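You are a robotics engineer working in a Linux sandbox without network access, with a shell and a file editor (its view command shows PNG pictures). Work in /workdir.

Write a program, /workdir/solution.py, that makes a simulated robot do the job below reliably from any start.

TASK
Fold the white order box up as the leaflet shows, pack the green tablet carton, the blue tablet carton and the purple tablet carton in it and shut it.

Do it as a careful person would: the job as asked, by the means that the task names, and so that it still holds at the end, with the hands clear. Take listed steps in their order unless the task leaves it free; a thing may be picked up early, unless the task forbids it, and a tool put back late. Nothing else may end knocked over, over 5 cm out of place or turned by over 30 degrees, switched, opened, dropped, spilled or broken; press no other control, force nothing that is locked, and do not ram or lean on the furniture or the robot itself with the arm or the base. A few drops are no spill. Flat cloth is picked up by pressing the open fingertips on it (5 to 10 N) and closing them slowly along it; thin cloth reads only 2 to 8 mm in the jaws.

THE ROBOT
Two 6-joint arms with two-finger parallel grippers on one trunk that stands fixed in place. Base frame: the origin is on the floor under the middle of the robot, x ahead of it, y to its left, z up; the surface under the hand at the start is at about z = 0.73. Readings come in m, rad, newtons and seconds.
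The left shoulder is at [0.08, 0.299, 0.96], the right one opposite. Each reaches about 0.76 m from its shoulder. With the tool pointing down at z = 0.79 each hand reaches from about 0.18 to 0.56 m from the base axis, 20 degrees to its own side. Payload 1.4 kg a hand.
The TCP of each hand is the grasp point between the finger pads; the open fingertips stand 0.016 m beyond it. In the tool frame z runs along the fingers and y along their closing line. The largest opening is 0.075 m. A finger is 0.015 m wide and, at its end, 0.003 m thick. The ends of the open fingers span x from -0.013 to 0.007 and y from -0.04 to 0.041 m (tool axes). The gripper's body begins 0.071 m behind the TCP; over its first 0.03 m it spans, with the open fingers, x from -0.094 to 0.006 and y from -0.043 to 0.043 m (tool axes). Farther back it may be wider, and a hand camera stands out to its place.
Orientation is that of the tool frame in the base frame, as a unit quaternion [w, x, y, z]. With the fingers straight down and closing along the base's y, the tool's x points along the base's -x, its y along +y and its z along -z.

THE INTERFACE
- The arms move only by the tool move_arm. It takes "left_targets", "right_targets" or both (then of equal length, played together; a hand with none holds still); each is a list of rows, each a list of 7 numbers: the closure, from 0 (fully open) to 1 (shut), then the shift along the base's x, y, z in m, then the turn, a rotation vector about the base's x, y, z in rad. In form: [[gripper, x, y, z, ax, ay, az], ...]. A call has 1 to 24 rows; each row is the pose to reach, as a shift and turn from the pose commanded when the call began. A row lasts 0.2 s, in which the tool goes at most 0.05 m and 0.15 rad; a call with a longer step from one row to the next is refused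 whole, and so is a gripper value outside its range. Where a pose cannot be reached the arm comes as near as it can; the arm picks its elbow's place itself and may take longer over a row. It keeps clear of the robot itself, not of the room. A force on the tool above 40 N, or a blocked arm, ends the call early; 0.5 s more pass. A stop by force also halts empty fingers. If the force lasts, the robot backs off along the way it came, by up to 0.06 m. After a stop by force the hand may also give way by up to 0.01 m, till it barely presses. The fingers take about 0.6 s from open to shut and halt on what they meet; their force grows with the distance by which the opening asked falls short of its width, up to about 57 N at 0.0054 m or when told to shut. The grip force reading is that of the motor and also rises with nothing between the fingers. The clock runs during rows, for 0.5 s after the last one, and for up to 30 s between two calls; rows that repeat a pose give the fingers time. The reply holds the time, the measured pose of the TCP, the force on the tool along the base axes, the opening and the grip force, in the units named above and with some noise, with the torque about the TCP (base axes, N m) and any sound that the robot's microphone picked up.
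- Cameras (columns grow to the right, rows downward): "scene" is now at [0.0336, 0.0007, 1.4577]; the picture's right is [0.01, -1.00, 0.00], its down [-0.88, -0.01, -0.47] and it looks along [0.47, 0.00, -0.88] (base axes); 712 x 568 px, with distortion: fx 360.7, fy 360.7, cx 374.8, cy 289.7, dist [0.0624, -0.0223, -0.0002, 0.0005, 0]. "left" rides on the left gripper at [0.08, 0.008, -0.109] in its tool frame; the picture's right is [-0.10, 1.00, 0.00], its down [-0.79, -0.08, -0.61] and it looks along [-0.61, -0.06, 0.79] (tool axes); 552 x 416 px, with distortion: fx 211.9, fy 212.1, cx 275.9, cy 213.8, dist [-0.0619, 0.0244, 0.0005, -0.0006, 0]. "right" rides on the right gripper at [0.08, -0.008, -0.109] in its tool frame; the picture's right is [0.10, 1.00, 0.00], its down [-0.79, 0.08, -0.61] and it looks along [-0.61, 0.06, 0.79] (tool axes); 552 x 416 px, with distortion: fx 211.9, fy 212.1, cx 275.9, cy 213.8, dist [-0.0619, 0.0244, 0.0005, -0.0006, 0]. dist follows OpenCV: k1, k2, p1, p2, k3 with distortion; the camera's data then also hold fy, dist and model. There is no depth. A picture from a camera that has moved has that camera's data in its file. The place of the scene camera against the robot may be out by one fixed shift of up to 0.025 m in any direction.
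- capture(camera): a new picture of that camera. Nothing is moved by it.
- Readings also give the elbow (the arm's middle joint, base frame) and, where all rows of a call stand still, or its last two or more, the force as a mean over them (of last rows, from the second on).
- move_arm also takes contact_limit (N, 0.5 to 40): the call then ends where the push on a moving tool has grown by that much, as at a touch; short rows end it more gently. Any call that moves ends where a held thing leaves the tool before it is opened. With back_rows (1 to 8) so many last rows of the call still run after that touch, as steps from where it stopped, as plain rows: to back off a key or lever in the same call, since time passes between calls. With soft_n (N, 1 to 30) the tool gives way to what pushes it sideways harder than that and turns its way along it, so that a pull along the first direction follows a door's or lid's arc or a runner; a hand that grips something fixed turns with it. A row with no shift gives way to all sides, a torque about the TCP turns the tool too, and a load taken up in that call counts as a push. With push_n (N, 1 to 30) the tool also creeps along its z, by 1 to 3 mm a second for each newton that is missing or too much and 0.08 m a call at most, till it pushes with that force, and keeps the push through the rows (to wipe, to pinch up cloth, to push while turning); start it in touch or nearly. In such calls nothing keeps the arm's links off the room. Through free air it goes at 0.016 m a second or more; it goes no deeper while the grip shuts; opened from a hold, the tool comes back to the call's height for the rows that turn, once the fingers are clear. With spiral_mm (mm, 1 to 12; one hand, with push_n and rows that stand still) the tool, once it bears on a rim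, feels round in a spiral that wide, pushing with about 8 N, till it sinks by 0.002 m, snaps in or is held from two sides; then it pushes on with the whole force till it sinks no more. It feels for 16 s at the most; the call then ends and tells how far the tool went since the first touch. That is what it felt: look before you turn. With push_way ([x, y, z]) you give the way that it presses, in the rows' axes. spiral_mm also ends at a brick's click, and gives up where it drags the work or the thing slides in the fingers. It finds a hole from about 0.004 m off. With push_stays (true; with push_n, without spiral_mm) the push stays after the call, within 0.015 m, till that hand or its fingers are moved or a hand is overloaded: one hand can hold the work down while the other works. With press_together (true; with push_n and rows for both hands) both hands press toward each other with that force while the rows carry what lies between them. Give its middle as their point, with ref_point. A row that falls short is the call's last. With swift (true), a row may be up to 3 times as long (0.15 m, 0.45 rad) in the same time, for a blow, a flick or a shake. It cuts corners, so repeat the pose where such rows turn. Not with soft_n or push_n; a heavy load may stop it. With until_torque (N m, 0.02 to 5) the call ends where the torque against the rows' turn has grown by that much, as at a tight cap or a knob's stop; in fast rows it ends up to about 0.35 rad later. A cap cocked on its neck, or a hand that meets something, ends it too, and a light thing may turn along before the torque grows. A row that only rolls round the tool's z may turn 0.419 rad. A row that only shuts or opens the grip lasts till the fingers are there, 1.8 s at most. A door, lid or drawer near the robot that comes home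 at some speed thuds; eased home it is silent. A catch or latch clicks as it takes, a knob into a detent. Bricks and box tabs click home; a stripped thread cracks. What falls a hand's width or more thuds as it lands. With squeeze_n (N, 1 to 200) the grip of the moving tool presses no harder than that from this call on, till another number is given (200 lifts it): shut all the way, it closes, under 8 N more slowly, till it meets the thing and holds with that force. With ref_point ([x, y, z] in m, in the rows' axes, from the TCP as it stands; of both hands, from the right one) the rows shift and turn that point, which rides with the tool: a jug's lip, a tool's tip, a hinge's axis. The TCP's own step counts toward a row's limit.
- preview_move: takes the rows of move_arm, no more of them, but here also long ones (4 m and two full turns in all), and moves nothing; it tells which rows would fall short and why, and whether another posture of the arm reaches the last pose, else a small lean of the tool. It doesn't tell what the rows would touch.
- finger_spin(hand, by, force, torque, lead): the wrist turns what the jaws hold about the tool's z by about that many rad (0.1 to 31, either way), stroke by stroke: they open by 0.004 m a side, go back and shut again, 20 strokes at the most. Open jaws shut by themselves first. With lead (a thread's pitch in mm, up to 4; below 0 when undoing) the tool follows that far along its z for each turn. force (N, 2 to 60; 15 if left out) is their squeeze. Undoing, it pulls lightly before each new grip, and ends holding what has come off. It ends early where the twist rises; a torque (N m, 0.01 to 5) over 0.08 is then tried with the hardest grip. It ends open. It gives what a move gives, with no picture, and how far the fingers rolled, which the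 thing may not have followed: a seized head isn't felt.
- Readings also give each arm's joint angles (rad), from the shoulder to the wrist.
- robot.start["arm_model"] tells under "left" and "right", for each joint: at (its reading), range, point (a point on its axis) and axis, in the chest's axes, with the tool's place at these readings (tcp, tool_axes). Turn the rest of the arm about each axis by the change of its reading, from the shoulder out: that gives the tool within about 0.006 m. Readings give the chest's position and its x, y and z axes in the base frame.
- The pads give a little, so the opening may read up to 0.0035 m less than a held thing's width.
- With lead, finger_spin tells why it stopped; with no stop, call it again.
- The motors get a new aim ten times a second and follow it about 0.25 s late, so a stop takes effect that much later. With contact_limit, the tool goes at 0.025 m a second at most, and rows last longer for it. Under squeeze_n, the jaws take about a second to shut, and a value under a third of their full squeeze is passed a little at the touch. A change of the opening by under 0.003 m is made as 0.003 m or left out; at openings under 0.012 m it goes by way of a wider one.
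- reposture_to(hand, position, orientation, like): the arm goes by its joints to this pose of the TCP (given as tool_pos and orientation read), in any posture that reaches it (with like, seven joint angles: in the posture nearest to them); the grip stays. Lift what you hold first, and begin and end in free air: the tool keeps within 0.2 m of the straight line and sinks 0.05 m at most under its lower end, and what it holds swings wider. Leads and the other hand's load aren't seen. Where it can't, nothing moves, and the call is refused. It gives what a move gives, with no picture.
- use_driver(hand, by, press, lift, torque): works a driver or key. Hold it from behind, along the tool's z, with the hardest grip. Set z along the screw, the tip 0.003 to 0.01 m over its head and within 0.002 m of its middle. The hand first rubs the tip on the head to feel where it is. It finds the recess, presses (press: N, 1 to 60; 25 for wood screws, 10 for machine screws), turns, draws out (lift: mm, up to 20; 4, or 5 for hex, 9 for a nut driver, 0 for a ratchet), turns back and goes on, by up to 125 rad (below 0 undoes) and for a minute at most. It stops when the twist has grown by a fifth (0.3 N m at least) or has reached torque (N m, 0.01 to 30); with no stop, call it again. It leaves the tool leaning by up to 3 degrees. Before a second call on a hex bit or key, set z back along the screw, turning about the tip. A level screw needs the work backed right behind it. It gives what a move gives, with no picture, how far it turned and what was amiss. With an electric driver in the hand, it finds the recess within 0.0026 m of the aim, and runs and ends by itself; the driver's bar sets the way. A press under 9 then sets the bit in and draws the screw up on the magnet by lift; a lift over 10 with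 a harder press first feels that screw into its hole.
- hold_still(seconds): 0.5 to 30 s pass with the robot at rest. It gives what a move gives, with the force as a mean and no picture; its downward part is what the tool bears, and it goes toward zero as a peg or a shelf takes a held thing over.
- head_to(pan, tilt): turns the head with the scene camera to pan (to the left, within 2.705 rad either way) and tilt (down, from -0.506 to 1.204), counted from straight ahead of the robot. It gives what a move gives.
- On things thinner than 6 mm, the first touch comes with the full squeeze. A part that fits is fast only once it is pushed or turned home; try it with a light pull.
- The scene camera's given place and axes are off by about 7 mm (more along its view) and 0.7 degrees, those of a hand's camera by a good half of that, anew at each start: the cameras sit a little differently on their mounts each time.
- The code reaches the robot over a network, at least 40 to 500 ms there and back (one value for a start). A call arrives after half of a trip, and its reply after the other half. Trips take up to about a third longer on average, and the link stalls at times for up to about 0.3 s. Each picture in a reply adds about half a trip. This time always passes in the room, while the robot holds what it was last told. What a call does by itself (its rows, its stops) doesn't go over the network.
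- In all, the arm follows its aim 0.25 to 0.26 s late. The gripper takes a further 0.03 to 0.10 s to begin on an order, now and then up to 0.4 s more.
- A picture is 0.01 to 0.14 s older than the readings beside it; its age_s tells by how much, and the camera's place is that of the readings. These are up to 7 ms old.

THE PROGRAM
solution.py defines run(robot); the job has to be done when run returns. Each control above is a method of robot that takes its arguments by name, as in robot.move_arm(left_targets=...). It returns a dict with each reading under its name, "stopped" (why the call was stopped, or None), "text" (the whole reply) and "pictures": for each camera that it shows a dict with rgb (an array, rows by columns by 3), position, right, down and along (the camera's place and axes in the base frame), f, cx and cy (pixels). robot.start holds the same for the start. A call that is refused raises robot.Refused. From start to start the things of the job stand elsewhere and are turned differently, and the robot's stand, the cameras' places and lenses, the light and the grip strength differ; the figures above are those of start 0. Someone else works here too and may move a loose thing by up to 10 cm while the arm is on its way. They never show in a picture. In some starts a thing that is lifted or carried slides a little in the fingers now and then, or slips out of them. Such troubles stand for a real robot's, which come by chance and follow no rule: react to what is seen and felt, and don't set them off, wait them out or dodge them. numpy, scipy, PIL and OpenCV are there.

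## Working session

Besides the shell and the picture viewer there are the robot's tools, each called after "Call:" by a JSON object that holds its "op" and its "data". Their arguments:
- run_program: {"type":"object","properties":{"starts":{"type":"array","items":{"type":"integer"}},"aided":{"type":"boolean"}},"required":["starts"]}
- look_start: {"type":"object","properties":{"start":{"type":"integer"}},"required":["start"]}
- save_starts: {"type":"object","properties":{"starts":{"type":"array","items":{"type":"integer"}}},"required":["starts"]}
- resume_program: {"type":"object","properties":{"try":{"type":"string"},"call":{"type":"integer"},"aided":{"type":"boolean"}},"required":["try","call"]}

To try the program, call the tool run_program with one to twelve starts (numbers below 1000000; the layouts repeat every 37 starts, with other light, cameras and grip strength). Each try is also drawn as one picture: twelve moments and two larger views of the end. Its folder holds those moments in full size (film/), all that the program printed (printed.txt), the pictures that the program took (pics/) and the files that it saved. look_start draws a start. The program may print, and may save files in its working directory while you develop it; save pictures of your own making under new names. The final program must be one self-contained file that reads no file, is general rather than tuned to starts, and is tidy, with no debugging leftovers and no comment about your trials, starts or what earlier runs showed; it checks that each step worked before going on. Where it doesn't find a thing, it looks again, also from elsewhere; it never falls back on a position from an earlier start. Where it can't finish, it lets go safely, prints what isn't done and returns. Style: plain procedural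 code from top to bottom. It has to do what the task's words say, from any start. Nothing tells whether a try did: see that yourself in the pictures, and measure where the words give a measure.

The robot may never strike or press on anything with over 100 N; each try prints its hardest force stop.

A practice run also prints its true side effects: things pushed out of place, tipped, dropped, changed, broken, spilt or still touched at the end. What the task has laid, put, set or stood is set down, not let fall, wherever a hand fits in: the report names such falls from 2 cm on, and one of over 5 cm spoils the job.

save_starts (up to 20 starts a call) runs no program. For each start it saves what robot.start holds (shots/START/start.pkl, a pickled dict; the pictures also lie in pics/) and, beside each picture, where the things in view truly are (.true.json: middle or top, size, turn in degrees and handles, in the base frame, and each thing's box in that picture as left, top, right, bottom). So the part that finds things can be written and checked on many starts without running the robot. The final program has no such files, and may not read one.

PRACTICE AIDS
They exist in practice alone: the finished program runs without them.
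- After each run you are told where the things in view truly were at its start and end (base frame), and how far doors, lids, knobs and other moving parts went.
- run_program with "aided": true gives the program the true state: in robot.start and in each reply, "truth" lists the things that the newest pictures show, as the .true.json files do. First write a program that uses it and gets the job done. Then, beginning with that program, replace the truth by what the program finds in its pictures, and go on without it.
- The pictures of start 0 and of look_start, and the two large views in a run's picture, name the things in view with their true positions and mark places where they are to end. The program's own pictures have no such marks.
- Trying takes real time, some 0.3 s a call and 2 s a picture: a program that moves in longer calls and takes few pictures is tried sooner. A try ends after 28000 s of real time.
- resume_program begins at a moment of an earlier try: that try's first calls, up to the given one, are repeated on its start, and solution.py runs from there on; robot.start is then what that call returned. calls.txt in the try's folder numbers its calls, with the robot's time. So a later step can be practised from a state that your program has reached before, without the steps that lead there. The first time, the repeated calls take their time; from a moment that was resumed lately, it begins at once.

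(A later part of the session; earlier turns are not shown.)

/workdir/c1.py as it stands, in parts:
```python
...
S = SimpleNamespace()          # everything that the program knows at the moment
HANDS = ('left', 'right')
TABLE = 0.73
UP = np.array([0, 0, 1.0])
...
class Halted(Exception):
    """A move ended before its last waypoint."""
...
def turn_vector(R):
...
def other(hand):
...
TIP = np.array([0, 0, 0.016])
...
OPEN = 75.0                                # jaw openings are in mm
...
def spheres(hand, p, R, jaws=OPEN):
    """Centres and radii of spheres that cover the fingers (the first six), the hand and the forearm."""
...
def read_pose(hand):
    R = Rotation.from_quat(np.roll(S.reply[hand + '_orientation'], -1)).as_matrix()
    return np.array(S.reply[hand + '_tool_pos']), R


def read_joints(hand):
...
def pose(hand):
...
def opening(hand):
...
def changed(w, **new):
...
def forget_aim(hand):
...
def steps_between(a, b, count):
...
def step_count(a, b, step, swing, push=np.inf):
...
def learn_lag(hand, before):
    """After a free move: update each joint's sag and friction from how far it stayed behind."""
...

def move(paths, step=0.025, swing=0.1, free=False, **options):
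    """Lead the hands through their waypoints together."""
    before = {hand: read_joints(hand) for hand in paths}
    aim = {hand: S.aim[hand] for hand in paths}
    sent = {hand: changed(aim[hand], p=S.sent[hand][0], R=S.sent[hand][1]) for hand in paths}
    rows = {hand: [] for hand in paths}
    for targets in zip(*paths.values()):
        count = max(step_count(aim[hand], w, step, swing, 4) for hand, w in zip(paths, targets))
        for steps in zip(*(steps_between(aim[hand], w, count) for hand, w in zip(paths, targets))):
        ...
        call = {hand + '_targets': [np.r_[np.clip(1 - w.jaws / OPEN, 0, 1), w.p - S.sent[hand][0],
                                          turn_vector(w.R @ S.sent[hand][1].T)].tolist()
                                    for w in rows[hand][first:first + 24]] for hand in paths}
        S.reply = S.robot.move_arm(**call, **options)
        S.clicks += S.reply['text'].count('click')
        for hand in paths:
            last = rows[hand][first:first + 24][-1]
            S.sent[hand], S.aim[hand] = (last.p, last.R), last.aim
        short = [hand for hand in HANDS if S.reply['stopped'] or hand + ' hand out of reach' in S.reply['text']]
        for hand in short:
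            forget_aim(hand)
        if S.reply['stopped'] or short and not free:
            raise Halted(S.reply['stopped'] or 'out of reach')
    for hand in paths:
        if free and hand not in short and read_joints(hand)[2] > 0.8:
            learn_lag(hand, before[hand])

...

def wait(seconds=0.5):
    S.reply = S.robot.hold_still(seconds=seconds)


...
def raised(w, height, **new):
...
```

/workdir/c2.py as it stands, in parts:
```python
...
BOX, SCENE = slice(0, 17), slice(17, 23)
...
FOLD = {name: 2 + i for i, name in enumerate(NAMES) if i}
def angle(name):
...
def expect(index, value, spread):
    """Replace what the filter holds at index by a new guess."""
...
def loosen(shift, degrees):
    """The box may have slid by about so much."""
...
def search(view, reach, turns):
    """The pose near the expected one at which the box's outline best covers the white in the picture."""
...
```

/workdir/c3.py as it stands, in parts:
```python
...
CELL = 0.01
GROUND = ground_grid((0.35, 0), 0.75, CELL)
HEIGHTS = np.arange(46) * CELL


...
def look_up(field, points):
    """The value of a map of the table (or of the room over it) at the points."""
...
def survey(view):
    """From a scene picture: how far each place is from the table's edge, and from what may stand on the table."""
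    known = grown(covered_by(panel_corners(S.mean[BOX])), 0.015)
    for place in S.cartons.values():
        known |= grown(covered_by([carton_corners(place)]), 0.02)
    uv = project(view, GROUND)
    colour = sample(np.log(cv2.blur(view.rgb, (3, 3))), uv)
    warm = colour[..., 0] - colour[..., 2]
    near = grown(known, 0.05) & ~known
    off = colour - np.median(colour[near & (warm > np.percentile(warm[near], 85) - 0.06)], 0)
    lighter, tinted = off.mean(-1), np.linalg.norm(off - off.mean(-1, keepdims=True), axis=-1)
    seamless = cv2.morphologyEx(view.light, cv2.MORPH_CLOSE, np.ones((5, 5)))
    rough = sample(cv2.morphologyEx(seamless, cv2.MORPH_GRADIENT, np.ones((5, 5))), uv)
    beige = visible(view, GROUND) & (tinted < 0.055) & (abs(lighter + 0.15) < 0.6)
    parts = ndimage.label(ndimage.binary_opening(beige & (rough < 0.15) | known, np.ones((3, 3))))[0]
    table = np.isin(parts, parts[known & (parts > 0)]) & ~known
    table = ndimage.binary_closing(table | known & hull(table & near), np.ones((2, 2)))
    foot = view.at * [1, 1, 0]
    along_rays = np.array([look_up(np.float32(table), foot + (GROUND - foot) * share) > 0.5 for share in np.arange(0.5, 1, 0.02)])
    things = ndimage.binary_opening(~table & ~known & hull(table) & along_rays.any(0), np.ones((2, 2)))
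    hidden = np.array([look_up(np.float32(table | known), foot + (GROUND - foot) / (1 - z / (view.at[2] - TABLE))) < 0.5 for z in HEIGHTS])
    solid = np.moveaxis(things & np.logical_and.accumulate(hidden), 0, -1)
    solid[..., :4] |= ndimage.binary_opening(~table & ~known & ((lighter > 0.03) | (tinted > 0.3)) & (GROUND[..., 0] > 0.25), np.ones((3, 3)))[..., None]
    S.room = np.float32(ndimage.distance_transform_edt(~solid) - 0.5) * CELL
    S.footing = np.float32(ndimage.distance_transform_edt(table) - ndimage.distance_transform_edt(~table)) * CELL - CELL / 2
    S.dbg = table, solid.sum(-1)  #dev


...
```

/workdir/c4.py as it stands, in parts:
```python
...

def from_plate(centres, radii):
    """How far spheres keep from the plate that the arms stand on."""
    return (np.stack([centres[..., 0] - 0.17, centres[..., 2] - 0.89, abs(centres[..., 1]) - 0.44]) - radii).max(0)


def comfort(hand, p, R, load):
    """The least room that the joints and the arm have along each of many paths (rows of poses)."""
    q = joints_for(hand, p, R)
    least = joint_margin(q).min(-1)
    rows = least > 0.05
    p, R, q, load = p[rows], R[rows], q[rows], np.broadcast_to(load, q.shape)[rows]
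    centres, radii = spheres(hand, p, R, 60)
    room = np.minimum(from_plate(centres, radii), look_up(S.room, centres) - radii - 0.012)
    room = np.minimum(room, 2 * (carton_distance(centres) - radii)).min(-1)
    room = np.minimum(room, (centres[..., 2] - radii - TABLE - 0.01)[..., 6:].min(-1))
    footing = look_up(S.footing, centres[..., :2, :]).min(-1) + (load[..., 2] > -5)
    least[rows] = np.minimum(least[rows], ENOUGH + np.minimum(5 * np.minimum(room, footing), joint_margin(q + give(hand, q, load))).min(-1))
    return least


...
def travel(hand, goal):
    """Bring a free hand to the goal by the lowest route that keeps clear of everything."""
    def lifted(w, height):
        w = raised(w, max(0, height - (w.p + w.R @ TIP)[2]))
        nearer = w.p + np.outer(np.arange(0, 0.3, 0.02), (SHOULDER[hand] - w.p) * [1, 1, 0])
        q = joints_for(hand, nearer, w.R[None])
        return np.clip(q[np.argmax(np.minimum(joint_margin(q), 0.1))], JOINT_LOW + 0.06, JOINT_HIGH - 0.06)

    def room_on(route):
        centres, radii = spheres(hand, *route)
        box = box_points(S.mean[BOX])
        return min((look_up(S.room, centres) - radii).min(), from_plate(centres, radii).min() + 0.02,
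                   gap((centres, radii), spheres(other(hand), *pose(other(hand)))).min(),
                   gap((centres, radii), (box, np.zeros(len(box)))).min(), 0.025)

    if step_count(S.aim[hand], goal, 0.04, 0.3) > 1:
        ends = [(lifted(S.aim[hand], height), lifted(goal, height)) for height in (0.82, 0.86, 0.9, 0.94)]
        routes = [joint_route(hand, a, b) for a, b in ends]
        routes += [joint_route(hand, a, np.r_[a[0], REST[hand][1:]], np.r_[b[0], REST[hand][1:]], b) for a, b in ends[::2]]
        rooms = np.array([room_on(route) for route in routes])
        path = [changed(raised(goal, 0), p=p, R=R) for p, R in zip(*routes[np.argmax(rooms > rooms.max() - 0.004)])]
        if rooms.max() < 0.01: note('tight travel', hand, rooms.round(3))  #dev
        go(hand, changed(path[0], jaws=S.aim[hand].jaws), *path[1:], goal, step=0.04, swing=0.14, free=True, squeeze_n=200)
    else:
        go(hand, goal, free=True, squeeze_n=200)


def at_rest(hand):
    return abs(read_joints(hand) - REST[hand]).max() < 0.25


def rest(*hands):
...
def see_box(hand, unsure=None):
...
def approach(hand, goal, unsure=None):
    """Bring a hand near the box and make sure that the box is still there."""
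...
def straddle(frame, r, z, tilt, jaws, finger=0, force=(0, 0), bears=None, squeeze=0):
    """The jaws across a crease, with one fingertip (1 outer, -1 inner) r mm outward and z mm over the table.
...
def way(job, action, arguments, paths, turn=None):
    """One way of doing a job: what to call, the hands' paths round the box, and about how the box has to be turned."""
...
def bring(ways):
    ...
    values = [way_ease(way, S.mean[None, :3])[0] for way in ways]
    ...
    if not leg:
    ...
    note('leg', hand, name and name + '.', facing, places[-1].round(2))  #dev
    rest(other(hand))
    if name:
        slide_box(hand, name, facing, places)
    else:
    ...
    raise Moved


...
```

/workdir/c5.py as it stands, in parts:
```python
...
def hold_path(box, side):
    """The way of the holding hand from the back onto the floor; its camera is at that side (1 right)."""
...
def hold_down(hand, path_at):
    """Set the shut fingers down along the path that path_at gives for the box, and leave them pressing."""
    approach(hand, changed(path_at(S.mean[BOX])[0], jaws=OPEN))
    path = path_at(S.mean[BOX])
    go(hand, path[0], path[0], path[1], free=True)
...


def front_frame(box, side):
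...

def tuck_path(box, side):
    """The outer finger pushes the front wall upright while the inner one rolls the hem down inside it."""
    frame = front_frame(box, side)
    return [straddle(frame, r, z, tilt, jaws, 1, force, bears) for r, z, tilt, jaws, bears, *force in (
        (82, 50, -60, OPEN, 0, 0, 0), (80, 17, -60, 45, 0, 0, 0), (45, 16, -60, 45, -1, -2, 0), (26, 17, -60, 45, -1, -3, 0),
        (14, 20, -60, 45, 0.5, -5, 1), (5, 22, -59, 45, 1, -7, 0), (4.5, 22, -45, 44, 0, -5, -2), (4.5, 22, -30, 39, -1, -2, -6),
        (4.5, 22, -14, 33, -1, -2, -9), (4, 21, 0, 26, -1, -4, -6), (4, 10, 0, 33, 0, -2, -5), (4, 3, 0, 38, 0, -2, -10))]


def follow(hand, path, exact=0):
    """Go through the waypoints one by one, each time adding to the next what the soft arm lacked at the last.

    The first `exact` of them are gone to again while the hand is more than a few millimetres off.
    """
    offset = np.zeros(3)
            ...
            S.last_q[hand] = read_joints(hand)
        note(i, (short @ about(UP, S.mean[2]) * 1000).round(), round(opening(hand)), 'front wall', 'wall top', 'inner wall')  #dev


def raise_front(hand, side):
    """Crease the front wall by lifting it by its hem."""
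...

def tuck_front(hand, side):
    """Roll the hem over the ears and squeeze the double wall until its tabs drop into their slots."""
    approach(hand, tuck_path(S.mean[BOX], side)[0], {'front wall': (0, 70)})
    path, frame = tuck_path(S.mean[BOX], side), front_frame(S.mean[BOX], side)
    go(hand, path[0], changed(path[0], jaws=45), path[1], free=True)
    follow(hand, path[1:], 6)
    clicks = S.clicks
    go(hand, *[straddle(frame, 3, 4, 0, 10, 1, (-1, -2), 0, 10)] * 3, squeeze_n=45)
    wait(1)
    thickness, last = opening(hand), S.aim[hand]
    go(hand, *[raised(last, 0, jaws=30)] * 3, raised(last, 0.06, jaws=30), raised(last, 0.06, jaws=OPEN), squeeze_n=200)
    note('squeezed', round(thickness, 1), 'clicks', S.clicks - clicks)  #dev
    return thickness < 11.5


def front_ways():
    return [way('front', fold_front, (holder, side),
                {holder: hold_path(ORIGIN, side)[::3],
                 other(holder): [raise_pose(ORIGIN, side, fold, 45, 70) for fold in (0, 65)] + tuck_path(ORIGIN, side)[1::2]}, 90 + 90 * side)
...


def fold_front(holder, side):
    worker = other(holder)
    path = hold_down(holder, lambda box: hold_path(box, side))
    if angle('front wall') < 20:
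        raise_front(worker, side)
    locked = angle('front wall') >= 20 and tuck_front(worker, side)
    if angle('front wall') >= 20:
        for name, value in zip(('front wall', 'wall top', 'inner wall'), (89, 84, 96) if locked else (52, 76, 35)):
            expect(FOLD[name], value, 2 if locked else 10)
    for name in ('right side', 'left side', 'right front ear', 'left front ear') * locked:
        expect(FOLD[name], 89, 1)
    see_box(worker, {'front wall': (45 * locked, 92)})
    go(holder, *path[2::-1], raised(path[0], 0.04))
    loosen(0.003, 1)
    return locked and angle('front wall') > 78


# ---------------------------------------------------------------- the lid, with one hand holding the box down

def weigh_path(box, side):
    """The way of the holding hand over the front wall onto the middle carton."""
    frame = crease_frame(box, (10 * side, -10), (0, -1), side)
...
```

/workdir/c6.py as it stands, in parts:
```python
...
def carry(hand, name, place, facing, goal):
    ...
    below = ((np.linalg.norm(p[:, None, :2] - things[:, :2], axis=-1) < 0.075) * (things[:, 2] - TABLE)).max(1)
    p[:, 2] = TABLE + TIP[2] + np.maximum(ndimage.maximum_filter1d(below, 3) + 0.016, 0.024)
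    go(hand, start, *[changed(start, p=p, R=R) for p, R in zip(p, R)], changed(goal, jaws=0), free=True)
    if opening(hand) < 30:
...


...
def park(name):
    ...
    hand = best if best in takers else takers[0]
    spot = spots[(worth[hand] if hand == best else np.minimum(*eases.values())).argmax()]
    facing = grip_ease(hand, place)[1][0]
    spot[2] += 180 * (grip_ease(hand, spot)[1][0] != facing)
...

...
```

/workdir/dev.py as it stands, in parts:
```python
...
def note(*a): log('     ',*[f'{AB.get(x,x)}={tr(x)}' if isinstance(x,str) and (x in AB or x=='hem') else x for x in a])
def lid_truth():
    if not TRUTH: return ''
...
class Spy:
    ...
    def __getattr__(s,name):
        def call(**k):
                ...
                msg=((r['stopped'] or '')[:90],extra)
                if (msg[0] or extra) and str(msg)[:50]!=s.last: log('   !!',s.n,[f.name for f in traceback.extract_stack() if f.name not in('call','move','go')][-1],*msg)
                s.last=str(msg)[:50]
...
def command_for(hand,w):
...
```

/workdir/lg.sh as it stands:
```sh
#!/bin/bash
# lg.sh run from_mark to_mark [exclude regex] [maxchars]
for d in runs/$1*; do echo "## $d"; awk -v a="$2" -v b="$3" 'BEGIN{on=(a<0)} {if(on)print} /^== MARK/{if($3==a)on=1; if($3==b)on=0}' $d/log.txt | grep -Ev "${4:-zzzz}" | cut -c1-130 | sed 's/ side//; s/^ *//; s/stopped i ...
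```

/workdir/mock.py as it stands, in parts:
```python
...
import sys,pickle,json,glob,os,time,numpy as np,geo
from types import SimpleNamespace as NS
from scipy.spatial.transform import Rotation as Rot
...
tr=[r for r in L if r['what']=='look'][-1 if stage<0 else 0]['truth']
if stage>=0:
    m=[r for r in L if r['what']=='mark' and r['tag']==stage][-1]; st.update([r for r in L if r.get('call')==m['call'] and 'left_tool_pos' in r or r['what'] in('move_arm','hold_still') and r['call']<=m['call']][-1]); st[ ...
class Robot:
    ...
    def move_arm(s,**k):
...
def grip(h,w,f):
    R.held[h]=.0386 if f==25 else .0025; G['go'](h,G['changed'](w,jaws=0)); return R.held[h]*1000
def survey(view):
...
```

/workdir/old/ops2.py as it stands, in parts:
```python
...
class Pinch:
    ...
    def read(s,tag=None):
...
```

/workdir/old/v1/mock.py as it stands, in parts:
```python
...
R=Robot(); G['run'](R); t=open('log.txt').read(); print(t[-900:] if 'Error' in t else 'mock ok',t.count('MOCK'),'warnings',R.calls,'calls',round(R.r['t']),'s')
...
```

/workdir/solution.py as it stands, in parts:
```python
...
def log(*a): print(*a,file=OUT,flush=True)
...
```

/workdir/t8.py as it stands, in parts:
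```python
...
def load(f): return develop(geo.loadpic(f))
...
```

```bash
cd /workdir; cat > tk.py <<'E'
import pickle,numpy as np,sys,glob
L=pickle.load(open(glob.glob('runs/'+sys.argv[1])[0]+'/log.pkl','rb')); h=sys.argv[2]
for a in sys.argv[3:]:
  a,b=map(int,a.split('-'))
  for r in L:
    if r['what']=='move_arm' and a<=r['call']<=b: print(r['call'],'Fz',round(r[h+'_contact_force'][2]),'G',round(r[h+'_grasp_force']),'w',round(r[h+'_grip_width']*1000),'z',round(r[h+'_tool_pos'][2]*1000-746),*[r['tr'][k] for k in('front wall','wall top','inner wall')],'S',*[r['tr'][k] for k in('right side','left side')],'E',*[r['tr'][k] for k in('right front ear','left front ear')])
E
python3 tk.py 059_start0 left 416-425 448-453 497-500; python3 tk.py 059_start10 right 445-460; cat runs/044*/log.txt | cut -c1-150 | head -30
```

```text
416 Fz -1 G 1 w 45 z 38 64 79 1 S 82 79 E 90 89
417 Fz -2 G 1 w 45 z 38 82 73 1 S 82 79 E 94 99
418 Fz 0 G 1 w 45 z 36 87 72 1 S 82 80 E 99 104
419 Fz 1 G 1 w 45 z 36 87 72 1 S 82 80 E 100 105
420 Fz 0 G 1 w 45 z 36 86 73 1 S 82 80 E 99 104
421 Fz 5 G 1 w 39 z 34 91 78 7 S 86 85 E 106 114
422 Fz 15 G 1 w 33 z 34 85 96 6 S 91 92 E 99 108
423 Fz 17 G 26 w 30 z 38 86 92 13 S 91 92 E 99 108
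424 Fz 27 G 3 w 34 z 36 86 91 14 S 91 92 E 99 107
425 Fz 34 G 0 w 37 z 32 86 91 15 S 91 92 E 99 106
448 Fz -1 G 1 w 45 z 35 85 69 11 S 82 80 E 97 104
449 Fz 4 G 1 w 39 z 31 91 80 14 S 88 89 E 106 115
450 Fz 15 G 0 w 34 z 34 89 86 17 S 90 92 E 102 112
451 Fz 15 G 17 w 29 z 37 89 82 24 S 90 92 E 102 110
452 Fz 24 G 11 w 35 z 35 90 83 23 S 90 92 E 102 110
453 Fz 31 G 0 w 38 z 30 90 78 32 S 90 92 E 101 108
497 Fz -1 G 1 w 45 z 33 83 65 22 S 82 80 E 92 101
498 Fz 2 G 0 w 40 z 31 90 69 29 S 86 88 E 102 114
499 Fz 13 G 2 w 32 z 31 85 79 36 S 88 92 E 91 103
500 Fz 5 G 3 w 24 z 16 90 98 53 S 90 90 E 91 91
445 Fz -2 G 2 w 45 z 31 70 81 2 S 80 82 E 85 85
446 Fz -1 G 2 w 45 z 33 84 79 2 S 82 83 E 102 100
447 Fz 1 G 0 w 39 z 30 91 87 4 S 89 89 E 112 110
448 Fz 15 G 0 w 33 z 33 88 94 6 S 92 92 E 108 106
449 Fz 19 G 24 w 30 z 36 88 89 17 S 92 92 E 107 105
450 Fz 26 G 5 w 34 z 35 89 88 17 S 92 92 E 106 104
451 Fz 32 G 0 w 37 z 30 89 86 24 S 92 92 E 105 104
452 Fz 4 G 36 w 15 z 27 90 95 61 S 90 90 E 90 90
454 Fz 0 G 0 w 75 z 78 50 78 31 S 82 82 E 85 85
457 Fz -1 G 0 w 75 z 78 50 78 31 S 82 82 E 85 85
458 Fz -1 G 0 w 75 z 78 50 78 31 S 82 82 E 85 85
      start 27.4 3.1 [ 1.  20.3] [-0.  3.  8.] Rs90 Ls90 Rfe90 Lfe92 Rbe88 Lbe88 fw91 wt98 iw40
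      low 33.0 2.9 [ 1.3 12.5] [-3.  4.  4.] Rs90 Ls90 Rfe90 Lfe91 Rbe88 Lbe88 fw90 wt98 iw42
      low 38.4 1.0 [1.9 1.8] [-2.  4.  6.] Rs90 Ls90 Rfe89 Lfe89 Rbe88 Lbe88 fw88 wt97 iw35
      low 38.4 1.0 [2.2 1.6] [-0.  4.  9.] Rs90 Ls90 Rfe89 Lfe89 Rbe88 Lbe88 fw88 wt97 iw35
== MARK low call 404 t 616.3 [   0.388   -0.006 -180.095] Rs90 Ls90 Rfe89 Lfe89 Rbe88 Lbe88 fw88 wt97 iw35
      20 23.9 18.2 [3.4 2.4] [ 2. -2. -0.] Rs90 Ls90 Rfe90 Lfe90 Rbe88 Lbe88 fw88 wt97 iw60
      40 8.5 37.0 [1.7 2.8] [1. 0. 1.] Rs88 Ls88 Rfe90 Lfe90 Rbe88 Lbe88 fw90 wt72 iw108
      200 8.5 36.7 [1.7 2.8] [ 2. -0.  1.] Rs88 Ls88 Rfe90 Lfe90 Rbe88 Lbe88 fw90 wt72 iw108
== MARK pinched call 410 t 623.6 [   0.388   -0.006 -180.095] Rs88 Ls88 Rfe90 Lfe90 Rbe88 Lbe88 fw90 wt72 iw108
   !! 411 624.8  ['heard: click, click']
      open 29.5 0.0 [14.   3.2] [ 1. -1. -1.] Rs88 Ls88 Rfe90 Lfe90 Rbe88 Lbe88 fw89 wt82 iw97
      up 75.0 0.1 [36.5 70.3] [ 1.  0. -1.] Rs88 Ls88 Rfe90 Lfe90 Rbe88 Lbe88 fw89 wt82 iw97
  look 414 l q0.44 err [ 6.  2. -0.] Rs83/88 Ls85/88 Rfe77/90 Lfe91 Rbe89 Lbe89 fw28/89 wt58/82 iw23/97
== MARK up call 414 t 627.6 [   0.388   -0.006 -180.095] Rs88 Ls88 Rfe90 Lfe90 Rbe88 Lbe88 fw89 wt82 iw97
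END 627.6 Rs88 Ls88 Rfe90 Lfe90 Rbe88 Lbe88 fw89 wt82 iw97
```

```bash
cd /workdir; ls runs/027*; grep -n -i -E "hem|inner|iw" runs/027_*/log.txt | cut -c1-220 | head -24
```

```text
runs/027_start13:
calls.txt
film
film.png
log.pkl
log.txt
pics
printed.txt
solution.py

runs/027_start19:
calls.txt
film
film.png
log.pkl
log.txt
pics
printed.txt
solution.py

runs/027_start4:
calls.txt
film
film.png
log.pkl
log.txt
pics
printed.txt
solution.py
runs/027_start13/log.txt:23:hem left 1
runs/027_start13/log.txt:26:      tilted hem=0 51 60 [-26.9  -7.3]
runs/027_start13/log.txt:27:  look 62 l q0.15 [  0.402   0.02  169.604] err [-131.   65.   -6.] Rs102/65 wt47/0 iw31/0
runs/027_start13/log.txt:28:  look 65 s q0.12 [  0.402   0.02  169.604] err [-131.   65.   -6.] Rs102/65 wt47/0 iw31/0
runs/027_start13/log.txt:29:== MARK hem call 65 t 97.0 Rs65 Rfe-2
runs/027_start13/log.txt:31:  look 68 r q0.13 [  0.402   0.02  169.604] err [-131.   65.   -6.] Rs102/65 wt47/0 iw31/0
runs/027_start13/log.txt:34:  look 78 r q0.13 [  0.402   0.02  169.604] err [-131.   65.   -6.] Rs102/65 wt47/0 iw31/0 Rw96/0
runs/027_start13/log.txt:35:  look 81 s q0.14 [  0.402   0.02  169.604] err [-131.   65.   -6.] Rs102/65 wt47/0 iw31/0 Rw96/0
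runs/027_start13/log.txt:38:  look 84 r q0.14 [  0.402   0.02  169.604] err [-131.   65.   -6.] Rs102/65 wt47/0 iw31/0 Rw96/0
runs/027_start13/log.txt:44:  look 98 r q0.12 [  0.402   0.02  169.604] err [-131.   63.   -7.] Rs102/52 wt47/0 iw31/0 Rw96/1 Lw105/0
runs/027_start13/log.txt:45:  look 101 s q0.15 [  0.402   0.02  169.604] err [-131.   63.   -7.] Rs102/52 wt47/0 iw31/0 Rw96/1 Lw105/0
runs/027_start13/log.txt:48:  look 104 r q0.18 [  0.402   0.02  169.604] err [-131.   63.   -7.] Rs102/52 wt47/0 iw31/0 Rw96/1 Lw105/0
runs/027_start13/log.txt:51:  look 113 r q0.18 [  0.402   0.02  169.604] err [-131.   63.   -7.] Rs102/52 wt47/0 iw31/0 Rw96/1 Lw105/0 fl15/0
runs/027_start13/log.txt:57:  look 127 r q0.18 [  0.402   0.02  169.604] err [-131.   63.   -7.] Rs102/52 wt47/0 iw31/0 Rw96/1 Lw105/0 fl24/0
runs/027_start13/log.txt:63:  look 141 r q0.19 [  0.402   0.02  169.604] err [-131.   62.   -7.] Rs102/52 wt47/0 iw31/0 Rw96/1 Lw105/0 fl27/0
runs/027_start13/log.txt:69:  look 155 r q0.19 [  0.402   0.02  169.604] err [-131.   62.   -7.] Rs102/52 wt47/0 iw31/0 Rw96/1 Lw105/0 fl33/0
runs/027_start13/log.txt:75:  look 169 r q0.19 [  0.402   0.02  169.604] err [-131.   62.   -7.] Rs102/52 wt47/0 iw31/0 Rw96/1 Lw105/0 fl33/0
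runs/027_start13/log.txt:81:  look 183 r q0.18 [  0.402   0.02  169.604] err [-131.   62.   -7.] Rs102/52 wt47/0 iw31/0 Rw96/1 Lw105/0 fl36/0
runs/027_start13/log.txt:87:  look 196 r q0.19 [  0.402   0.02  169.604] err [-133.   61.   -7.] Rs102/52 wt47/0 iw31/0 Rw96/1 Lw105/0 fl39/0
runs/027_start13/log.txt:93:  look 210 r q0.18 [  0.402   0.02  169.604] err [-133.   61.   -7.] Rs102/52 wt47/0 iw31/0 Rw96/1 Lw105/0 fl39/0
runs/027_start13/log.txt:94:  look 213 s q0.20 [  0.402   0.02  169.604] err [-133.   61.   -7.] Rs102/52 wt47/0 iw31/0 Rw96/1 Lw105/0 fl39/0
runs/027_start4/log.txt:46:hem left -1
runs/027_start4/log.txt:49:      tilted hem=44 54 60 [-20.3  -2.1]
runs/027_start4/log.txt:50:  look 138 l q0.84 [  0.365   0.086 -91.155] err [ 1.  1. -0.] Rs71 Ls77/71 wt5 iw4/7
```

```bash
cd /workdir; sed -n 47,56p runs/027_start4/log.txt | cut -c1-160; grep -n -A12 "^hem" runs/027_start19/log.txt | cut -c1-160 | head -14;  grep -n -E "'hem'|\"hem\"" runs/027_start4/solution.py | cut -c1-200; python3 - <<'E'
import pickle
for d,a,b in(('059_start0',320,356),('059_start4',299,334)):
    L=pickle.load(open('/workdir/runs/'+d+'/log.pkl','rb'))
    print([(r['tr']['wall top'],r['tr']['inner wall']) for r in L if r['what']=='move_arm' and a<=r['call']<=b])
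E
```

```text
  look 129 l q0.80 [  0.367   0.088 -91.853] err [ 3.  3. -1.] Rs70 Ls78/71
      down -26.5 -1.1 outer [48.4 -3.3]
      tilted hem=44 54 60 [-20.3  -2.1]
  look 138 l q0.84 [  0.365   0.086 -91.155] err [ 1.  1. -0.] Rs71 Ls77/71 wt5 iw4/7
      down -25.7 -0.4 outer [49.3 -2.3]
      tilted hem=51 53 59 [-22.   -0.4]
  look 148 l q0.84 [  0.366   0.086 -90.333] err [ 1.  1. -0.] Rs71 Ls77/71 wt7 iw5/9
      down -27.5 -0.8 outer [47.5 -0.5]
      tilted hem=59 60 61 [-31.   -0.5]
  look 158 l q0.85 [  0.365   0.086 -90.305] err [ 0.  1. -0.] Rs72 Ls76/71 wt10/5 iw7/14
592:    if name == 'hem':
707:    'hem': ((0, -101), (0, -1), 41.2, 28, 175, 65),
716:    return angle('wall top') + angle('inner wall') if name == 'hem' else angle(name)
760:            low = np.degrees(np.arcsin((10 if name == 'hem' else 3) / last))
789:def tr(n): return tr('wall top')+tr('inner wall') if n=='hem' else round(TRUTH[n]['now']) if n in TRUTH else 0
791:def note(*a): log('     ',*[f'{x}={tr(x)}' if isinstance(x,str) and (x in AB or x=='hem') else x for x in a])
[(10, -1), (10, -1), (10, -1), (10, -1), (46, 13), (18, -1), (18, -1), (18, -1), (18, -1), (18, -1), (18, -1), (18, -1), (18, -1), (68, 13), (31, 0), (31, 0), (31, 0), (31, 0), (31, 0), (31, 0), (31, 0), (73, 10), (100, 11), (135, 7), (78, 1), (78, 1), (78, 1)]
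[(19, -1), (19, -1), (19, -1), (19, -1), (34, 1), (30, 1), (30, 1), (30, 1), (30, 1), (30, 1), (30, 1), (30, 1), (30, 1), (29, 0), (29, 0), (29, 0), (29, 0), (74, 11), (100, 10), (140, 7), (81, 1), (81, 1), (81, 1)]
```

```bash
cd /workdir; python3 - <<'E'
import pickle
for d,cs in(('059_start0',(398,399,400,401,453,454,455,456)),('059_start4',(397,398,399,422,423,424))):
    L=pickle.load(open('/workdir/runs/'+d+'/log.pkl','rb'))
    for r in L:
        if r['what']=='move_arm' and r['call'] in cs: print(r['call'],[k[0]+str(len(v)) for k,v in r['args'].items() if 'targ' in k],r['right_contact_force'],r['right_tool_pos'],r['left_contact_force'],r['left_grip_width'],(r['stopped'] or '')[10:50])
E
```

```text
398 ['l3'] [-1.1, -2.5, 19.9] [0.3149, -0.0508, 0.7413] [1.0, 0.7, 2.5] 0.0392 
399 ['l3'] [-0.7, -0.9, 3.3] [0.3149, -0.0494, 0.7428] [0.8, 1.4, 5.6] 0.0319  row 3 (left hand): the held thing left 
400 ['l4'] [-0.5, -0.2, 0.9] [0.3147, -0.0491, 0.7435] [-0.5, -0.1, 0.6] 0.0571 
401 ['r4'] [1.5, 0.0, -0.6] [0.3252, -0.066, 0.7945] [-0.3, -0.7, -0.9] 0.0571 
453 ['l1'] [-3.6, -3.3, 20.5] [0.3136, -0.0494, 0.7415] [-0.9, 7.1, 30.9] 0.0381 
454 ['l4'] [0.8, -0.5, 1.7] [0.3133, -0.0473, 0.7433] [-0.7, 0.2, 1.0] 0.0305  row 3 (left hand): the force on the too
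455 ['l4'] [-0.7, 0.6, 0.4] [0.3134, -0.0472, 0.7437] [1.0, -0.3, -1.2] 0.0554 
456 ['r4'] [0.8, 0.7, -1.3] [0.3202, -0.0631, 0.7946] [0.0, -0.3, -1.8] 0.0554 
397 ['l3'] [-0.3, -1.2, 16.0] [0.3461, -0.0325, 0.739] [0.4, 1.2, 4.6] 0.0391 
398 ['l3'] [-0.4, -1.4, 3.3] [0.3468, -0.0308, 0.7413] [0.1, 1.1, 4.8] 0.0337  row 3 (left hand): the held thing left 
399 ['l4'] [-0.8, 0.1, 0.5] [0.3467, -0.0301, 0.7419] [0.3, -0.2, 0.1] 0.0588 
422 ['l3'] [-1.7, -2.3, 18.1] [0.3435, -0.0315, 0.7399] [-1.1, -0.6, 3.6] 0.0393 
423 ['l3'] [-1.2, -1.9, 4.6] [0.3438, -0.0295, 0.742] [1.7, -1.3, 1.3] 0.0321  row 3 (left hand): the held thing left 
424 ['l4'] [-0.5, -0.5, 1.3] [0.3438, -0.0293, 0.7424] [0.0, 0.3, -0.4] 0.0571 
```

```bash
cd /workdir; python3 - <<'E'
import pickle,glob,numpy as np,re
from scipy.spatial.transform import Rotation as Rot
G={}; exec(''.join(open('/workdir/'+f).read() for f in ['c1.py','c2.py','c3.py','c4.py']),G)
np.set_printoptions(precision=3,suppress=True,linewidth=200)
def P(r,h): return np.array(r[h+'_tool_pos']),Rot.from_quat(np.roll(r[h+'_orientation'],-1)).as_matrix()
n=0
for d in sorted(glob.glob('runs/0[2-9]*/log.pkl')):
    try: L=pickle.load(open(d,'rb'))
    except Exception: continue
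    k=0
    for r in L:
        if isinstance(r,dict) and 'text' in r and 'left_tool_pos' in r:
            for l in r['text'].split('\n'):
                if 'out of reach' in l and ('body' in l or 'other arm' in l) and k<4:
                    h=l.split()[0]; c,rad=G['spheres'](h,*P(r,h)); k+=1
                    if 'body' in l: f=G['from_plate'](c,rad); print(d[5:16],r.get('call'),'body',f.min().round(3),f.argmin(),c[f.argmin()],'F',round(r[h+'_contact_force'][2]),l[l.index('short'):][:22])
                    elif '059' in d:
                        c2,r2=G['spheres'](G['other'](h),*P(r,G['other'](h))); D=np.linalg.norm(c[:,None]-c2,axis=-1)-rad[:,None]-r2; print(d[5:16],r.get('call'),'arm',D.min().round(3),np.unravel_index(D.argmin(),D.shape)[0],D.argmin()%19)
E
```

```text
025_start19 None body 0.008 4 [ 0.206 -0.121  0.838] F 1 short by 0.009 m and 0
025_start19 None body 0.009 4 [ 0.207 -0.121  0.838] F 2 short by 0.022 m and 0
025_start19 None body 0.009 4 [ 0.207 -0.121  0.838] F 2 short by 0.009 m and 0
025_start19 None body 0.008 4 [ 0.206 -0.121  0.838] F 2 short by 0.005 m and 0
027_start19 159 body 0.019 12 [ 0.221 -0.05   0.863] F 21 short by 0.005 m and 0
058_start45 28 body -0.014 1 [ 0.087 -0.434  0.87 ] F 1 short by 0.004 m and 0
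059_start0/ 782 arm -0.023 6 12
059_start0/ 783 arm -0.023 6 12
059_start0/ 784 arm -0.023 12 6
059_start0/ 785 arm -0.022 12 6
059_start1/ 247 body 0.011 7 [0.213 0.078 0.845] F 16 short by 0.009 m and 0
059_start1/ 252 body -0.008 5 [0.19  0.15  0.845] F 0 short by 0.021 m and 0
059_start10 380 arm 0.016 12 15
059_start10 383 arm 0.016 12 15
059_start10 384 arm 0.012 12 15
059_start10 385 arm 0.012 12 15
059_start4/ 714 arm -0.011 6 12
059_start4/ 715 arm -0.011 6 12
059_start4/ 716 arm -0.011 12 6
059_start4/ 717 arm -0.011 12 6
```

```bash
cd /workdir; python3 tk.py 059_start10 right 480-492; ./lg.sh 059_start10 5 6 'stroke|grip|tight|swept' 1500;  python3 - <<'E'
import pickle
L=pickle.load(open('/workdir/runs/059_start10/log.pkl','rb'))
print([(r['call'],l) for r in L if 'text' in r for l in r['text'].split('\n') if 'heard' in l])
p=None
for r in L:
    if 'tr' in r and r['call']>488:
        t=[r['tr'][k] for k in('front wall','wall top','inner wall')]
        if p is None or max(abs(a-b) for a,b in zip(t,p))>4: print(r['call'],r['what'],t); p=t
E
```

```text
480 Fz 3 G 1 w 33 z 12 87 91 49 S 89 89 E 90 89
481 Fz 0 G 3 w 26 z 12 88 98 54 S 90 90 E 90 90
482 Fz 1 G 2 w 34 z 14 88 96 45 S 90 90 E 89 89
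483 Fz 12 G 0 w 38 z 2 87 94 39 S 90 90 E 89 89
484 Fz 5 G 18 w 10 z 3 90 70 109 S 88 88 E 90 90
486 Fz -1 G 0 w 75 z 75 90 70 108 S 88 88 E 90 90
489 Fz -2 G 0 w 75 z 75 90 70 107 S 88 88 E 90 90
490 Fz 0 G 0 w 75 z 264 90 70 107 S 88 88 E 90 90
491 Fz 1 G 0 w 75 z 264 90 70 107 S 88 88 E 90 90
## runs/059_start10
way (left, right lid wing, -1) 0.21|L 493 l q85 [1 6 0] wt84/70 iw96/107|L 503 l q84 [1 6 0] wt84/71 iw96/106 Rw4/0|!! 508 pinch_flap 3 (left hand): FORCE|L 512 l q82 [2 7 -0] wt84/71 iw96/105 Rw1/1|L 522 l q82 [2 6 0] wt84/71 iw96/104 Rw4/1|L 532 l q82 [3 6 0] wt84/71 iw96/103 Rw4/1|L 542 l q83 [3 5 1] wt84/71 Rw5/1|way (left, right lid wing, 1) 0.28|L 546 l q78 [2 3 1] wt84/71 Rw-2/1|L 556 l q77 [5 1 0] wt84/71 Rw-3/1|L 566 l q81 [4 2 1] wt84/71 iw95/53 Rw-3/1|L 576 l q81 [4 2 1] wt84/71 iw96/53 Rw-3/2|!! 581 pinch_flap 2 (left hand): FORCE|L 585 l q81 [4 1 1] wt84/71 iw96/53 Rw-1/2|L 594 l q83 [4 1 1] wt84/71 iw96/53 Rw-4/1|plan Rw=1 18 [0.25 -0.14 311.96] legs 1|leg right right -1 [0.25 -0.14 -48.04]|L 600 r q54 [3 -33 1] fw86/53 wt84/64 iw96/53|plan Rw=1 18 [0.25 -0.16 311.66] legs 1|leg right right -1 [0.25 -0.16 -48.34]|L 603 r q33 [2 -26 2] fw86/50 wt84/64 iw96/52|L 607 s q79 [3 2 1] fw86/50 wt84/64 iw96/52|plan Rw=1 18 [0.25 -0.15 310.9 ] legs 1|leg right right -1 [0.25 -0.15 -49.1 ]|L 611 r q56 [4 1 1] fw86/50 wt84/64 iw96/52|L 618 r q75 [4 0 -0] fw87/50 wt84/64 iw96/52|way (right, left lid wing, 1) 0.25|L 621 r q86 [4 1 0] fw87/50 wt84/64 iw96/52|L 631 r q86 [4 1 1] fw87/49 wt84/64 iw96/52 Lw8/6|L 641 r q87 [5 1 0] fw87/49 wt84/64 iw96/52 Lw40/37|closed Lw=155 19 20|flattened Lw=170|L 655 r q79 [5 1 0] fw87/49 wt84/64 iw96/52 Lw94/90|way (right, lid flap, 1) 0.24|L 658 r q79 [6 1 0] fw87/49 wt84/64 iw96/52|L 668 r q79 [6 2 1] fw87/49 wt84/64 iw96/52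 fl-0/0|L 678 r 
[]
489 move_arm [90, 70, 107]
537 move_arm [90, 71, 102]
552 move_arm [90, 71, 97]
562 move_arm [90, 71, 55]
597 move_arm [53, 64, 53]
```

```bash
cd /workdir
python3 - <<'E'
s=open('c1.py').read()
old=s[s.index('def move(paths'):s.index('def wait(')]
new='''def rows_for(hand, path, step, swing):
    """The poses to ask for on the way through the waypoints; each knows the waypoints that are still to come."""
    aim, rows = S.aim[hand], [changed(S.aim[hand], p=S.sent[hand][0], R=S.sent[hand][1])]
    for i, target in enumerate(path):
        for w in steps_between(aim, target, step_count(aim, target, step, swing, 4)):
            asked = changed(command_for(hand, w), to_come=path[i:])
            rows += steps_between(rows[-1], asked, step_count(rows[-1], asked, 0.048, 0.145))
        aim = target
    return rows[1:]


def go(hand, *path, step=0.025, swing=0.1, free=False, **options):
    """Lead a hand through the waypoints; `free` says that it touches nothing and may fall short on the way."""
    before, rows, breaks = read_joints(hand), rows_for(hand, path, step, swing), 0
    while rows:
        call, rows, (p, R) = rows[:24], rows[24:], S.sent[hand]
        targets = [np.r_[np.clip(1 - w.jaws / OPEN, 0, 1), w.p - p, turn_vector(w.R @ R.T)].tolist() for w in call]
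        S.reply = S.robot.move_arm(**{hand + '_targets': targets}, **options)
        S.clicks += S.reply['text'].count('click')
        S.sent[hand], S.aim[hand] = (call[-1].p, call[-1].R), call[-1].aim
        stop = S.reply['stopped']
        if stop or 'out of reach' in S.reply['text']:
            holding, breaks = S.aim[other(hand)], breaks + 1
            for each in HANDS if stop else [hand]:
                forget_aim(each)
            if stop and 'left the tool' in stop and call[-1].jaws > 0 and breaks < 4:
                # Card that only lay between the open jaws has slid on: both hands take up their work again.
                rows = call[int(re.search(r'\\d+', stop)[0]) - 1:]
                if holding.load.any():
                    go(other(hand), holding)
            elif stop or not free or breaks > 3:
                raise Halted(stop or 'out of reach')
            rows = rows and rows_for(hand, rows[0].to_come, step, swing)
    if free and not breaks and read_joints(hand)[2] > 0.8:
        learn_lag(hand, before)


'''
s=s.replace(old,new).replace('from types import','import re\nfrom types import')
open('c1.py','w').write(s)

s=open('c3.py').read()
s=s.replace('''    solid = np.moveaxis(things & np.logical_and.accumulate(hidden), 0, -1)
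''','''    solid = np.moveaxis(things & np.logical_and.accumulate(hidden), 0, -1) & (HEIGHTS < TALLEST)
''').replace('''HEIGHTS = np.arange(46) * CELL
''','''HEIGHTS = np.arange(30) * CELL
TALLEST = 0.145                   # how tall a thing is taken to be if no table shows behind it
''')
open('c3.py','w').write(s)

s=open('c4.py').read()
s=s.replace("room = np.minimum(from_plate(centres, radii), look_up(S.room, centres) - radii - 0.012)","room = np.minimum(from_plate(centres, radii), look_up(S.room, centres) - radii) - 0.012")
s=s.replace('''        go(hand, goal, free=True, squeeze_n=200)


def at_rest''','''        go(hand, goal, free=True, squeeze_n=200)
    if np.linalg.norm(pose(hand)[0] - goal.p) > 0.04:
        raise Halted


def at_rest''')
open('c4.py','w').write(s)

s=open('c6.py').read()
s=s.replace('''    p[:, 2] = TABLE + TIP[2] + np.maximum(ndimage.maximum_filter1d(below, 3) + 0.016, 0.024)
''','''    p[:, 2] = TABLE + TIP[2] + np.maximum(below + 0.016, 0.024)
    centres, radii = spheres(hand, p, R, 40)
    clear = [(look_up(S.room, centres + height * UP) - radii).min(-1) > 0.012 for height in HEIGHTS]
    p[:, 2] = ndimage.maximum_filter1d(p[:, 2] + HEIGHTS[np.argmax(clear, 0)], 3)
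    note('carry at', round((p[:, 2].max() - TABLE - TIP[2]) * 1000))  #dev
''')
s=s.replace('''    spot = spots[(worth[hand] if hand == best else np.minimum(*eases.values())).argmax()]
''','''    spot = spots[((worth[hand] if hand == best else np.minimum(*eases.values())) - 0.2 * np.hypot(*(spots - place)[:, :2].T)).argmax()]
''')
open('c6.py','w').write(s)

s=open('c5.py').read()
s=s.replace('''    approach(hand, changed(path_at(S.mean[BOX])[0], jaws=OPEN))
''','''    rest(other(hand))
    approach(hand, changed(path_at(S.mean[BOX])[0], jaws=OPEN))
''')
old=s[s.index('def tuck_path'):s.index('def follow')]
new='''def tuck_path(box, side):
    """The outer finger pushes the front wall upright while the inner one rolls the hem down inside it.

    The hem wedges the ears inward as it comes down on them; it is eased off once, so that they spring back.
    """
    frame = front_frame(box, side)
    return [straddle(frame, r, z, tilt, jaws, 1, force, bears) for r, z, tilt, jaws, bears, *force in (
        (82, 50, -60, OPEN, 0, 0, 0), (80, 17, -60, 45, 0, 0, 0), (45, 16, -60, 45, -1, -2, 0), (26, 17, -60, 45, -1, -3, 0),
        (14, 20, -60, 45, 0.5, -5, 1), (5, 22, -59, 45, 1, -7, 0), (4.5, 22, -45, 44, 0, -5, -2), (4.5, 22, -30, 43, -1, -2, -5),
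        (4.5, 22, -22, 42, -1, -2, -7), (4.5, 22, -30, 43, -1, -3, -3), (4.5, 22, -35, 43, -1, -4, -1), (4.5, 22, -30, 43, -1, -2, -5),
        (4.5, 22, -14, 38, -1, -2, -10), (4, 21, 0, 32, -1, -4, -8), (4, 10, 0, 34, 0, -2, -6), (4, 3, 0, 38, 0, -2, -10))]


'''
s=s.replace(old,new)
s=s.replace("round(opening(hand)), 'front wall', 'wall top', 'inner wall')  #dev","round(opening(hand)), front_truth())  #dev")
old=s[s.index('def tuck_front'):s.index('def front_ways')]
new='''def tuck_front(hand, side):
    """Roll the hem over the ears and squeeze the double wall until its two tabs click into their slots."""
    approach(hand, tuck_path(S.mean[BOX], side)[0], {'front wall': (0, 90)})
    path, frame = tuck_path(S.mean[BOX], side), front_frame(S.mean[BOX], side)
    go(hand, path[0], changed(path[0], jaws=45), path[1], free=True)
    follow(hand, path[1:], 6)
    go(hand, *[straddle(frame, 3, 4, 0, 10, 1, (-1, -2), 0, 10)] * 3, squeeze_n=45)
    wait(1)
    thickness, last = opening(hand), S.aim[hand]
    go(hand, *[raised(last, 0, jaws=30)] * 3, raised(last, 0.06, jaws=30), squeeze_n=200)
    note('squeezed', round(thickness, 1), 'clicks', S.clicks, front_truth())  #dev
    if 6 < thickness < 11.5 and S.clicks < 2:
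        go(hand, *[straddle(frame, -3, z, 0, 0, force=(0, -push)) for z, push in ((62, 0), (62, 0), (62, 0), (45, 0), (44, 12), (45, 0), (62, 0))], step=0.006)
        note('pressed', 'clicks', S.clicks, front_truth())  #dev
    go(hand, raised(last, 0.06, jaws=OPEN))


'''
s=s.replace(old,new)
old=s[s.index('def fold_front'):s.index('# ---------------------------------------------------------------- the lid')]
new='''def fold_front(holder, side):
    worker = other(holder)
    path = hold_down(holder, lambda box: hold_path(box, side))
    for _ in range(5):
        if angle('front wall') < 20:
            raise_front(worker, side)
        else:
            tuck_front(worker, side)
            for name, value in zip(('front wall', 'wall top', 'inner wall'), (89, 84, 96) if S.clicks > 1 else (52, 76, 25)):
                expect(FOLD[name], value, 2 if S.clicks > 1 else 10)
            if S.clicks > 1:
                break
    for name in ('right side', 'left side', 'right front ear', 'left front ear') * (S.clicks > 1):
        expect(FOLD[name], 89, 1)
    see_box(worker)
    go(holder, *path[2::-1], raised(path[0], 0.04))
    loosen(0.003, 1)
    return S.clicks > 1


'''
s=s.replace(old,new)
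open('c5.py','w').write(s)

s=open('dev.py').read()
s=s.replace("def lid_truth():","def front_truth(): return '%d/%d/%d S%d/%d E%d/%d'%tuple(tr(n) for n in('front wall','wall top','inner wall','right side','left side','right front ear','left front ear'))\ndef lid_truth():")
s=s.replace("not in('call','move','go')","not in('call','go')")
open('dev.py','w').write(s)
E
sed -i "s/    R.held\[h\]=.0386 if f==25 else .0025;/    G['S'].clicks+=1; R.held[h]=.0386 if f==25 else .0025;/" mock.py
python3 mk.py 5 900 059_start0 4;  python3 mock.py 059_start0 4 MOCK,Error,RANGE,tight,plan; python3 mk.py 5 900 059_start0 4
```

```text
resume runs/059_start0 call 356 t 646.7 ['356 647.0 s capture']
059_start0 ERR 0 warn 1 legs 1 calls 4 s cpu 1
plan front 21 [ 0.38 0.03 164.09] legs 1|Error call:1855 < go:231 < travel:883 < approach:949 < slide_box:1043 < bring:1162 TypeError("dict() got multiple values for keyword argument 'what'")
resume runs/059_start0 call 356 t 646.7 ['356 647.0 s capture']
```

```bash
cd /workdir; sed -i "s/\[-1\]); st\['t'\]=0/[-1]); st['t']=0; [st.pop(k,0) for k in('what','call','args','tr','box')]/" mock.py; python3 mock.py 059_start0 4 MOCK,Error,RANGE,plan
```

```text
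059_start0 ok 0 warn 5 legs 184 calls 391 s cpu 5
plan front 21 [ 0.38 0.03 164.09] legs 1|plan Rw=0 17 [ 0.42 -0.03 164.09] legs 1|plan blue carton 15 [ 0.4 -0.01 509.09] legs 1|plan purple carton 16 [ 0.36 -0.03 149.09] legs 1|plan lid=0 20 [ 0.36 0.01 359.09] legs 1
```

Call:
{"op": "resume_program", "data": {"try": "runs/059_start0", "call": 356, "aided": true}}

```text
start 0: the program ran to its end; ended at 745 s after 60 calls; force stops 0; side effects: av board was pushed out of place; picture: runs/060_start0/film.png
truly, at the start (base frame, m): white order box middle [0.434, 0.044, 0.731], turned 101.0 degrees; green tablet carton middle [0.507, 0.284, 0.738], turned -150.0 degrees; white order box inside top [0.433, 0.044, 0.733], turned 101.0 degrees; blue tablet carton middle [0.34, 0.274, 0.738], turned 31.0 degrees; purple tablet carton middle [0.34, -0.217, 0.738], turned -18.0 degrees; white order box right side middle [0.414, 0.149, 0.731], turned to 0.0 degrees (shut 90.0, open 0.0); white order box right back ear middle [0.339, 0.134, 0.731], turned to 0.0 degrees (shut 90.0, open 0.0); white order box right front ear middle [0.491, 0.164, 0.731], turned to -0.0 degrees (shut 90.0, open 0.0); white order box left lid wing middle [0.304, -0.08, 0.731], turned to 0.0 degrees (shut 90.0, open 0.0); white order box lid flap middle [0.222, 0.002, 0.731], turned to 0.0 degrees (shut 90.0, open 0.0); white order box lid middle [0.288, 0.015, 0.731], turned to -0.0 degrees (shut 90.0, open 0.0); white order box right lid wing middle [0.267, 0.11, 0.731], turned to 0.0 degrees (shut 90.0, open 0.0); white order box left back ear middle [0.38, -0.076, 0.731], turned to 0.0 degrees (shut 90.0, open 0.0); white order box back wall middle [0.359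, 0.029, 0.731], turned to -0.0 degrees (shut 90.0, open 0.0); white order box front wall middle [0.51, 0.059, 0.731], turned to -0.0 degrees (shut 90.0, open 0.0); white order box wall top middle [0.534, 0.063, 0.731], turned to -0.0 degrees (shut 90.0, open 0.0)
truly, at the end (base frame, m): white order box middle [0.364, 0.037, 0.731], turned 163.0 degrees; green tablet carton middle [0.245, 0.285, 0.738], turned -90.0 degrees; white order box inside top [0.363, 0.036, 0.733], turned 163.0 degrees; blue tablet carton middle [0.34, 0.274, 0.738], turned 31.0 degrees; white order box wall top middle [0.379, 0.089, 0.773], turned to 82.4 degrees (shut 90.0, open 0.0); white order box inner wall middle [0.378, 0.085, 0.753], turned to 96.5 degrees (shut 90.0, open 0.0); white order box front wall middle [0.38, 0.092, 0.752], turned to 89.3 degrees (shut 90.0, open 0.0); white order box right front ear middle [0.32, 0.106, 0.753], turned to 89.5 degrees (shut 90.0, open 0.0); white order box right side middle [0.28, 0.062, 0.752], turned to 88.5 degrees (shut 90.0, open 0.0); white order box right back ear middle [0.287, 0.004, 0.752], turned to 89.3 degrees (shut 90.0, open 0.0); white order box back wall middle [0.342, -0.037, 0.732], turned to 0.1 degrees (shut 90.0, open 0.0); white order box left back ear middle [0.409, -0.037, 0.752], turned to 76.3 degrees (shut 90.0, open 0.0); white order box left side middle [0.447, 0.013, 0.752], turned to 88.5 degrees (shut 90.0, open 0.0); white order box lid middle [0.321, -0.106, 0.732], turned to -0.1 degrees (shut 90.0, open 0.0); white order box right lid wing middle [0.228, -0.08, 0.732], turned to 0.4 degrees (shut 90.0, open 0.0); white order box left lid wing middle [0.413, -0.135, 0.732], turned to 0.4 degrees (shut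 90.0, open 0.0)
truly, parts that move: white order box right side turns from 90 (shut) to 0 (open) degrees: 0 at the start, 0 to 137.9 on the way, 88.5 at the end; white order box right back ear turns from 90 (shut) to 0 (open) degrees: 0 at the start, -7.4 to 172 on the way, 89.3 at the end; white order box right front ear turns from 90 (shut) to 0 (open) degrees: -0 at the start, -7.4 to 172 on the way, 89.5 at the end; white order box left lid wing turns from 90 (shut) to 0 (open) degrees: 0 at the start, 0 to 0.5 on the way, 0.4 at the end; white order box lid flap turns from 90 (shut) to 0 (open) degrees: 0 at the start, 0 to 0 on the way, -0 at the end; white order box lid turns from 90 (shut) to 0 (open) degrees: -0 at the start, -0.2 to 0.6 on the way, -0.1 at the end; white order box right lid wing turns from 90 (shut) to 0 (open) degrees: 0 at the start, 0 to 0.5 on the way, 0.4 at the end; white order box left back ear turns from 90 (shut) to 0 (open) degrees: 0 at the start, -0.1 to 151.2 on the way, 76.3 at the end
```

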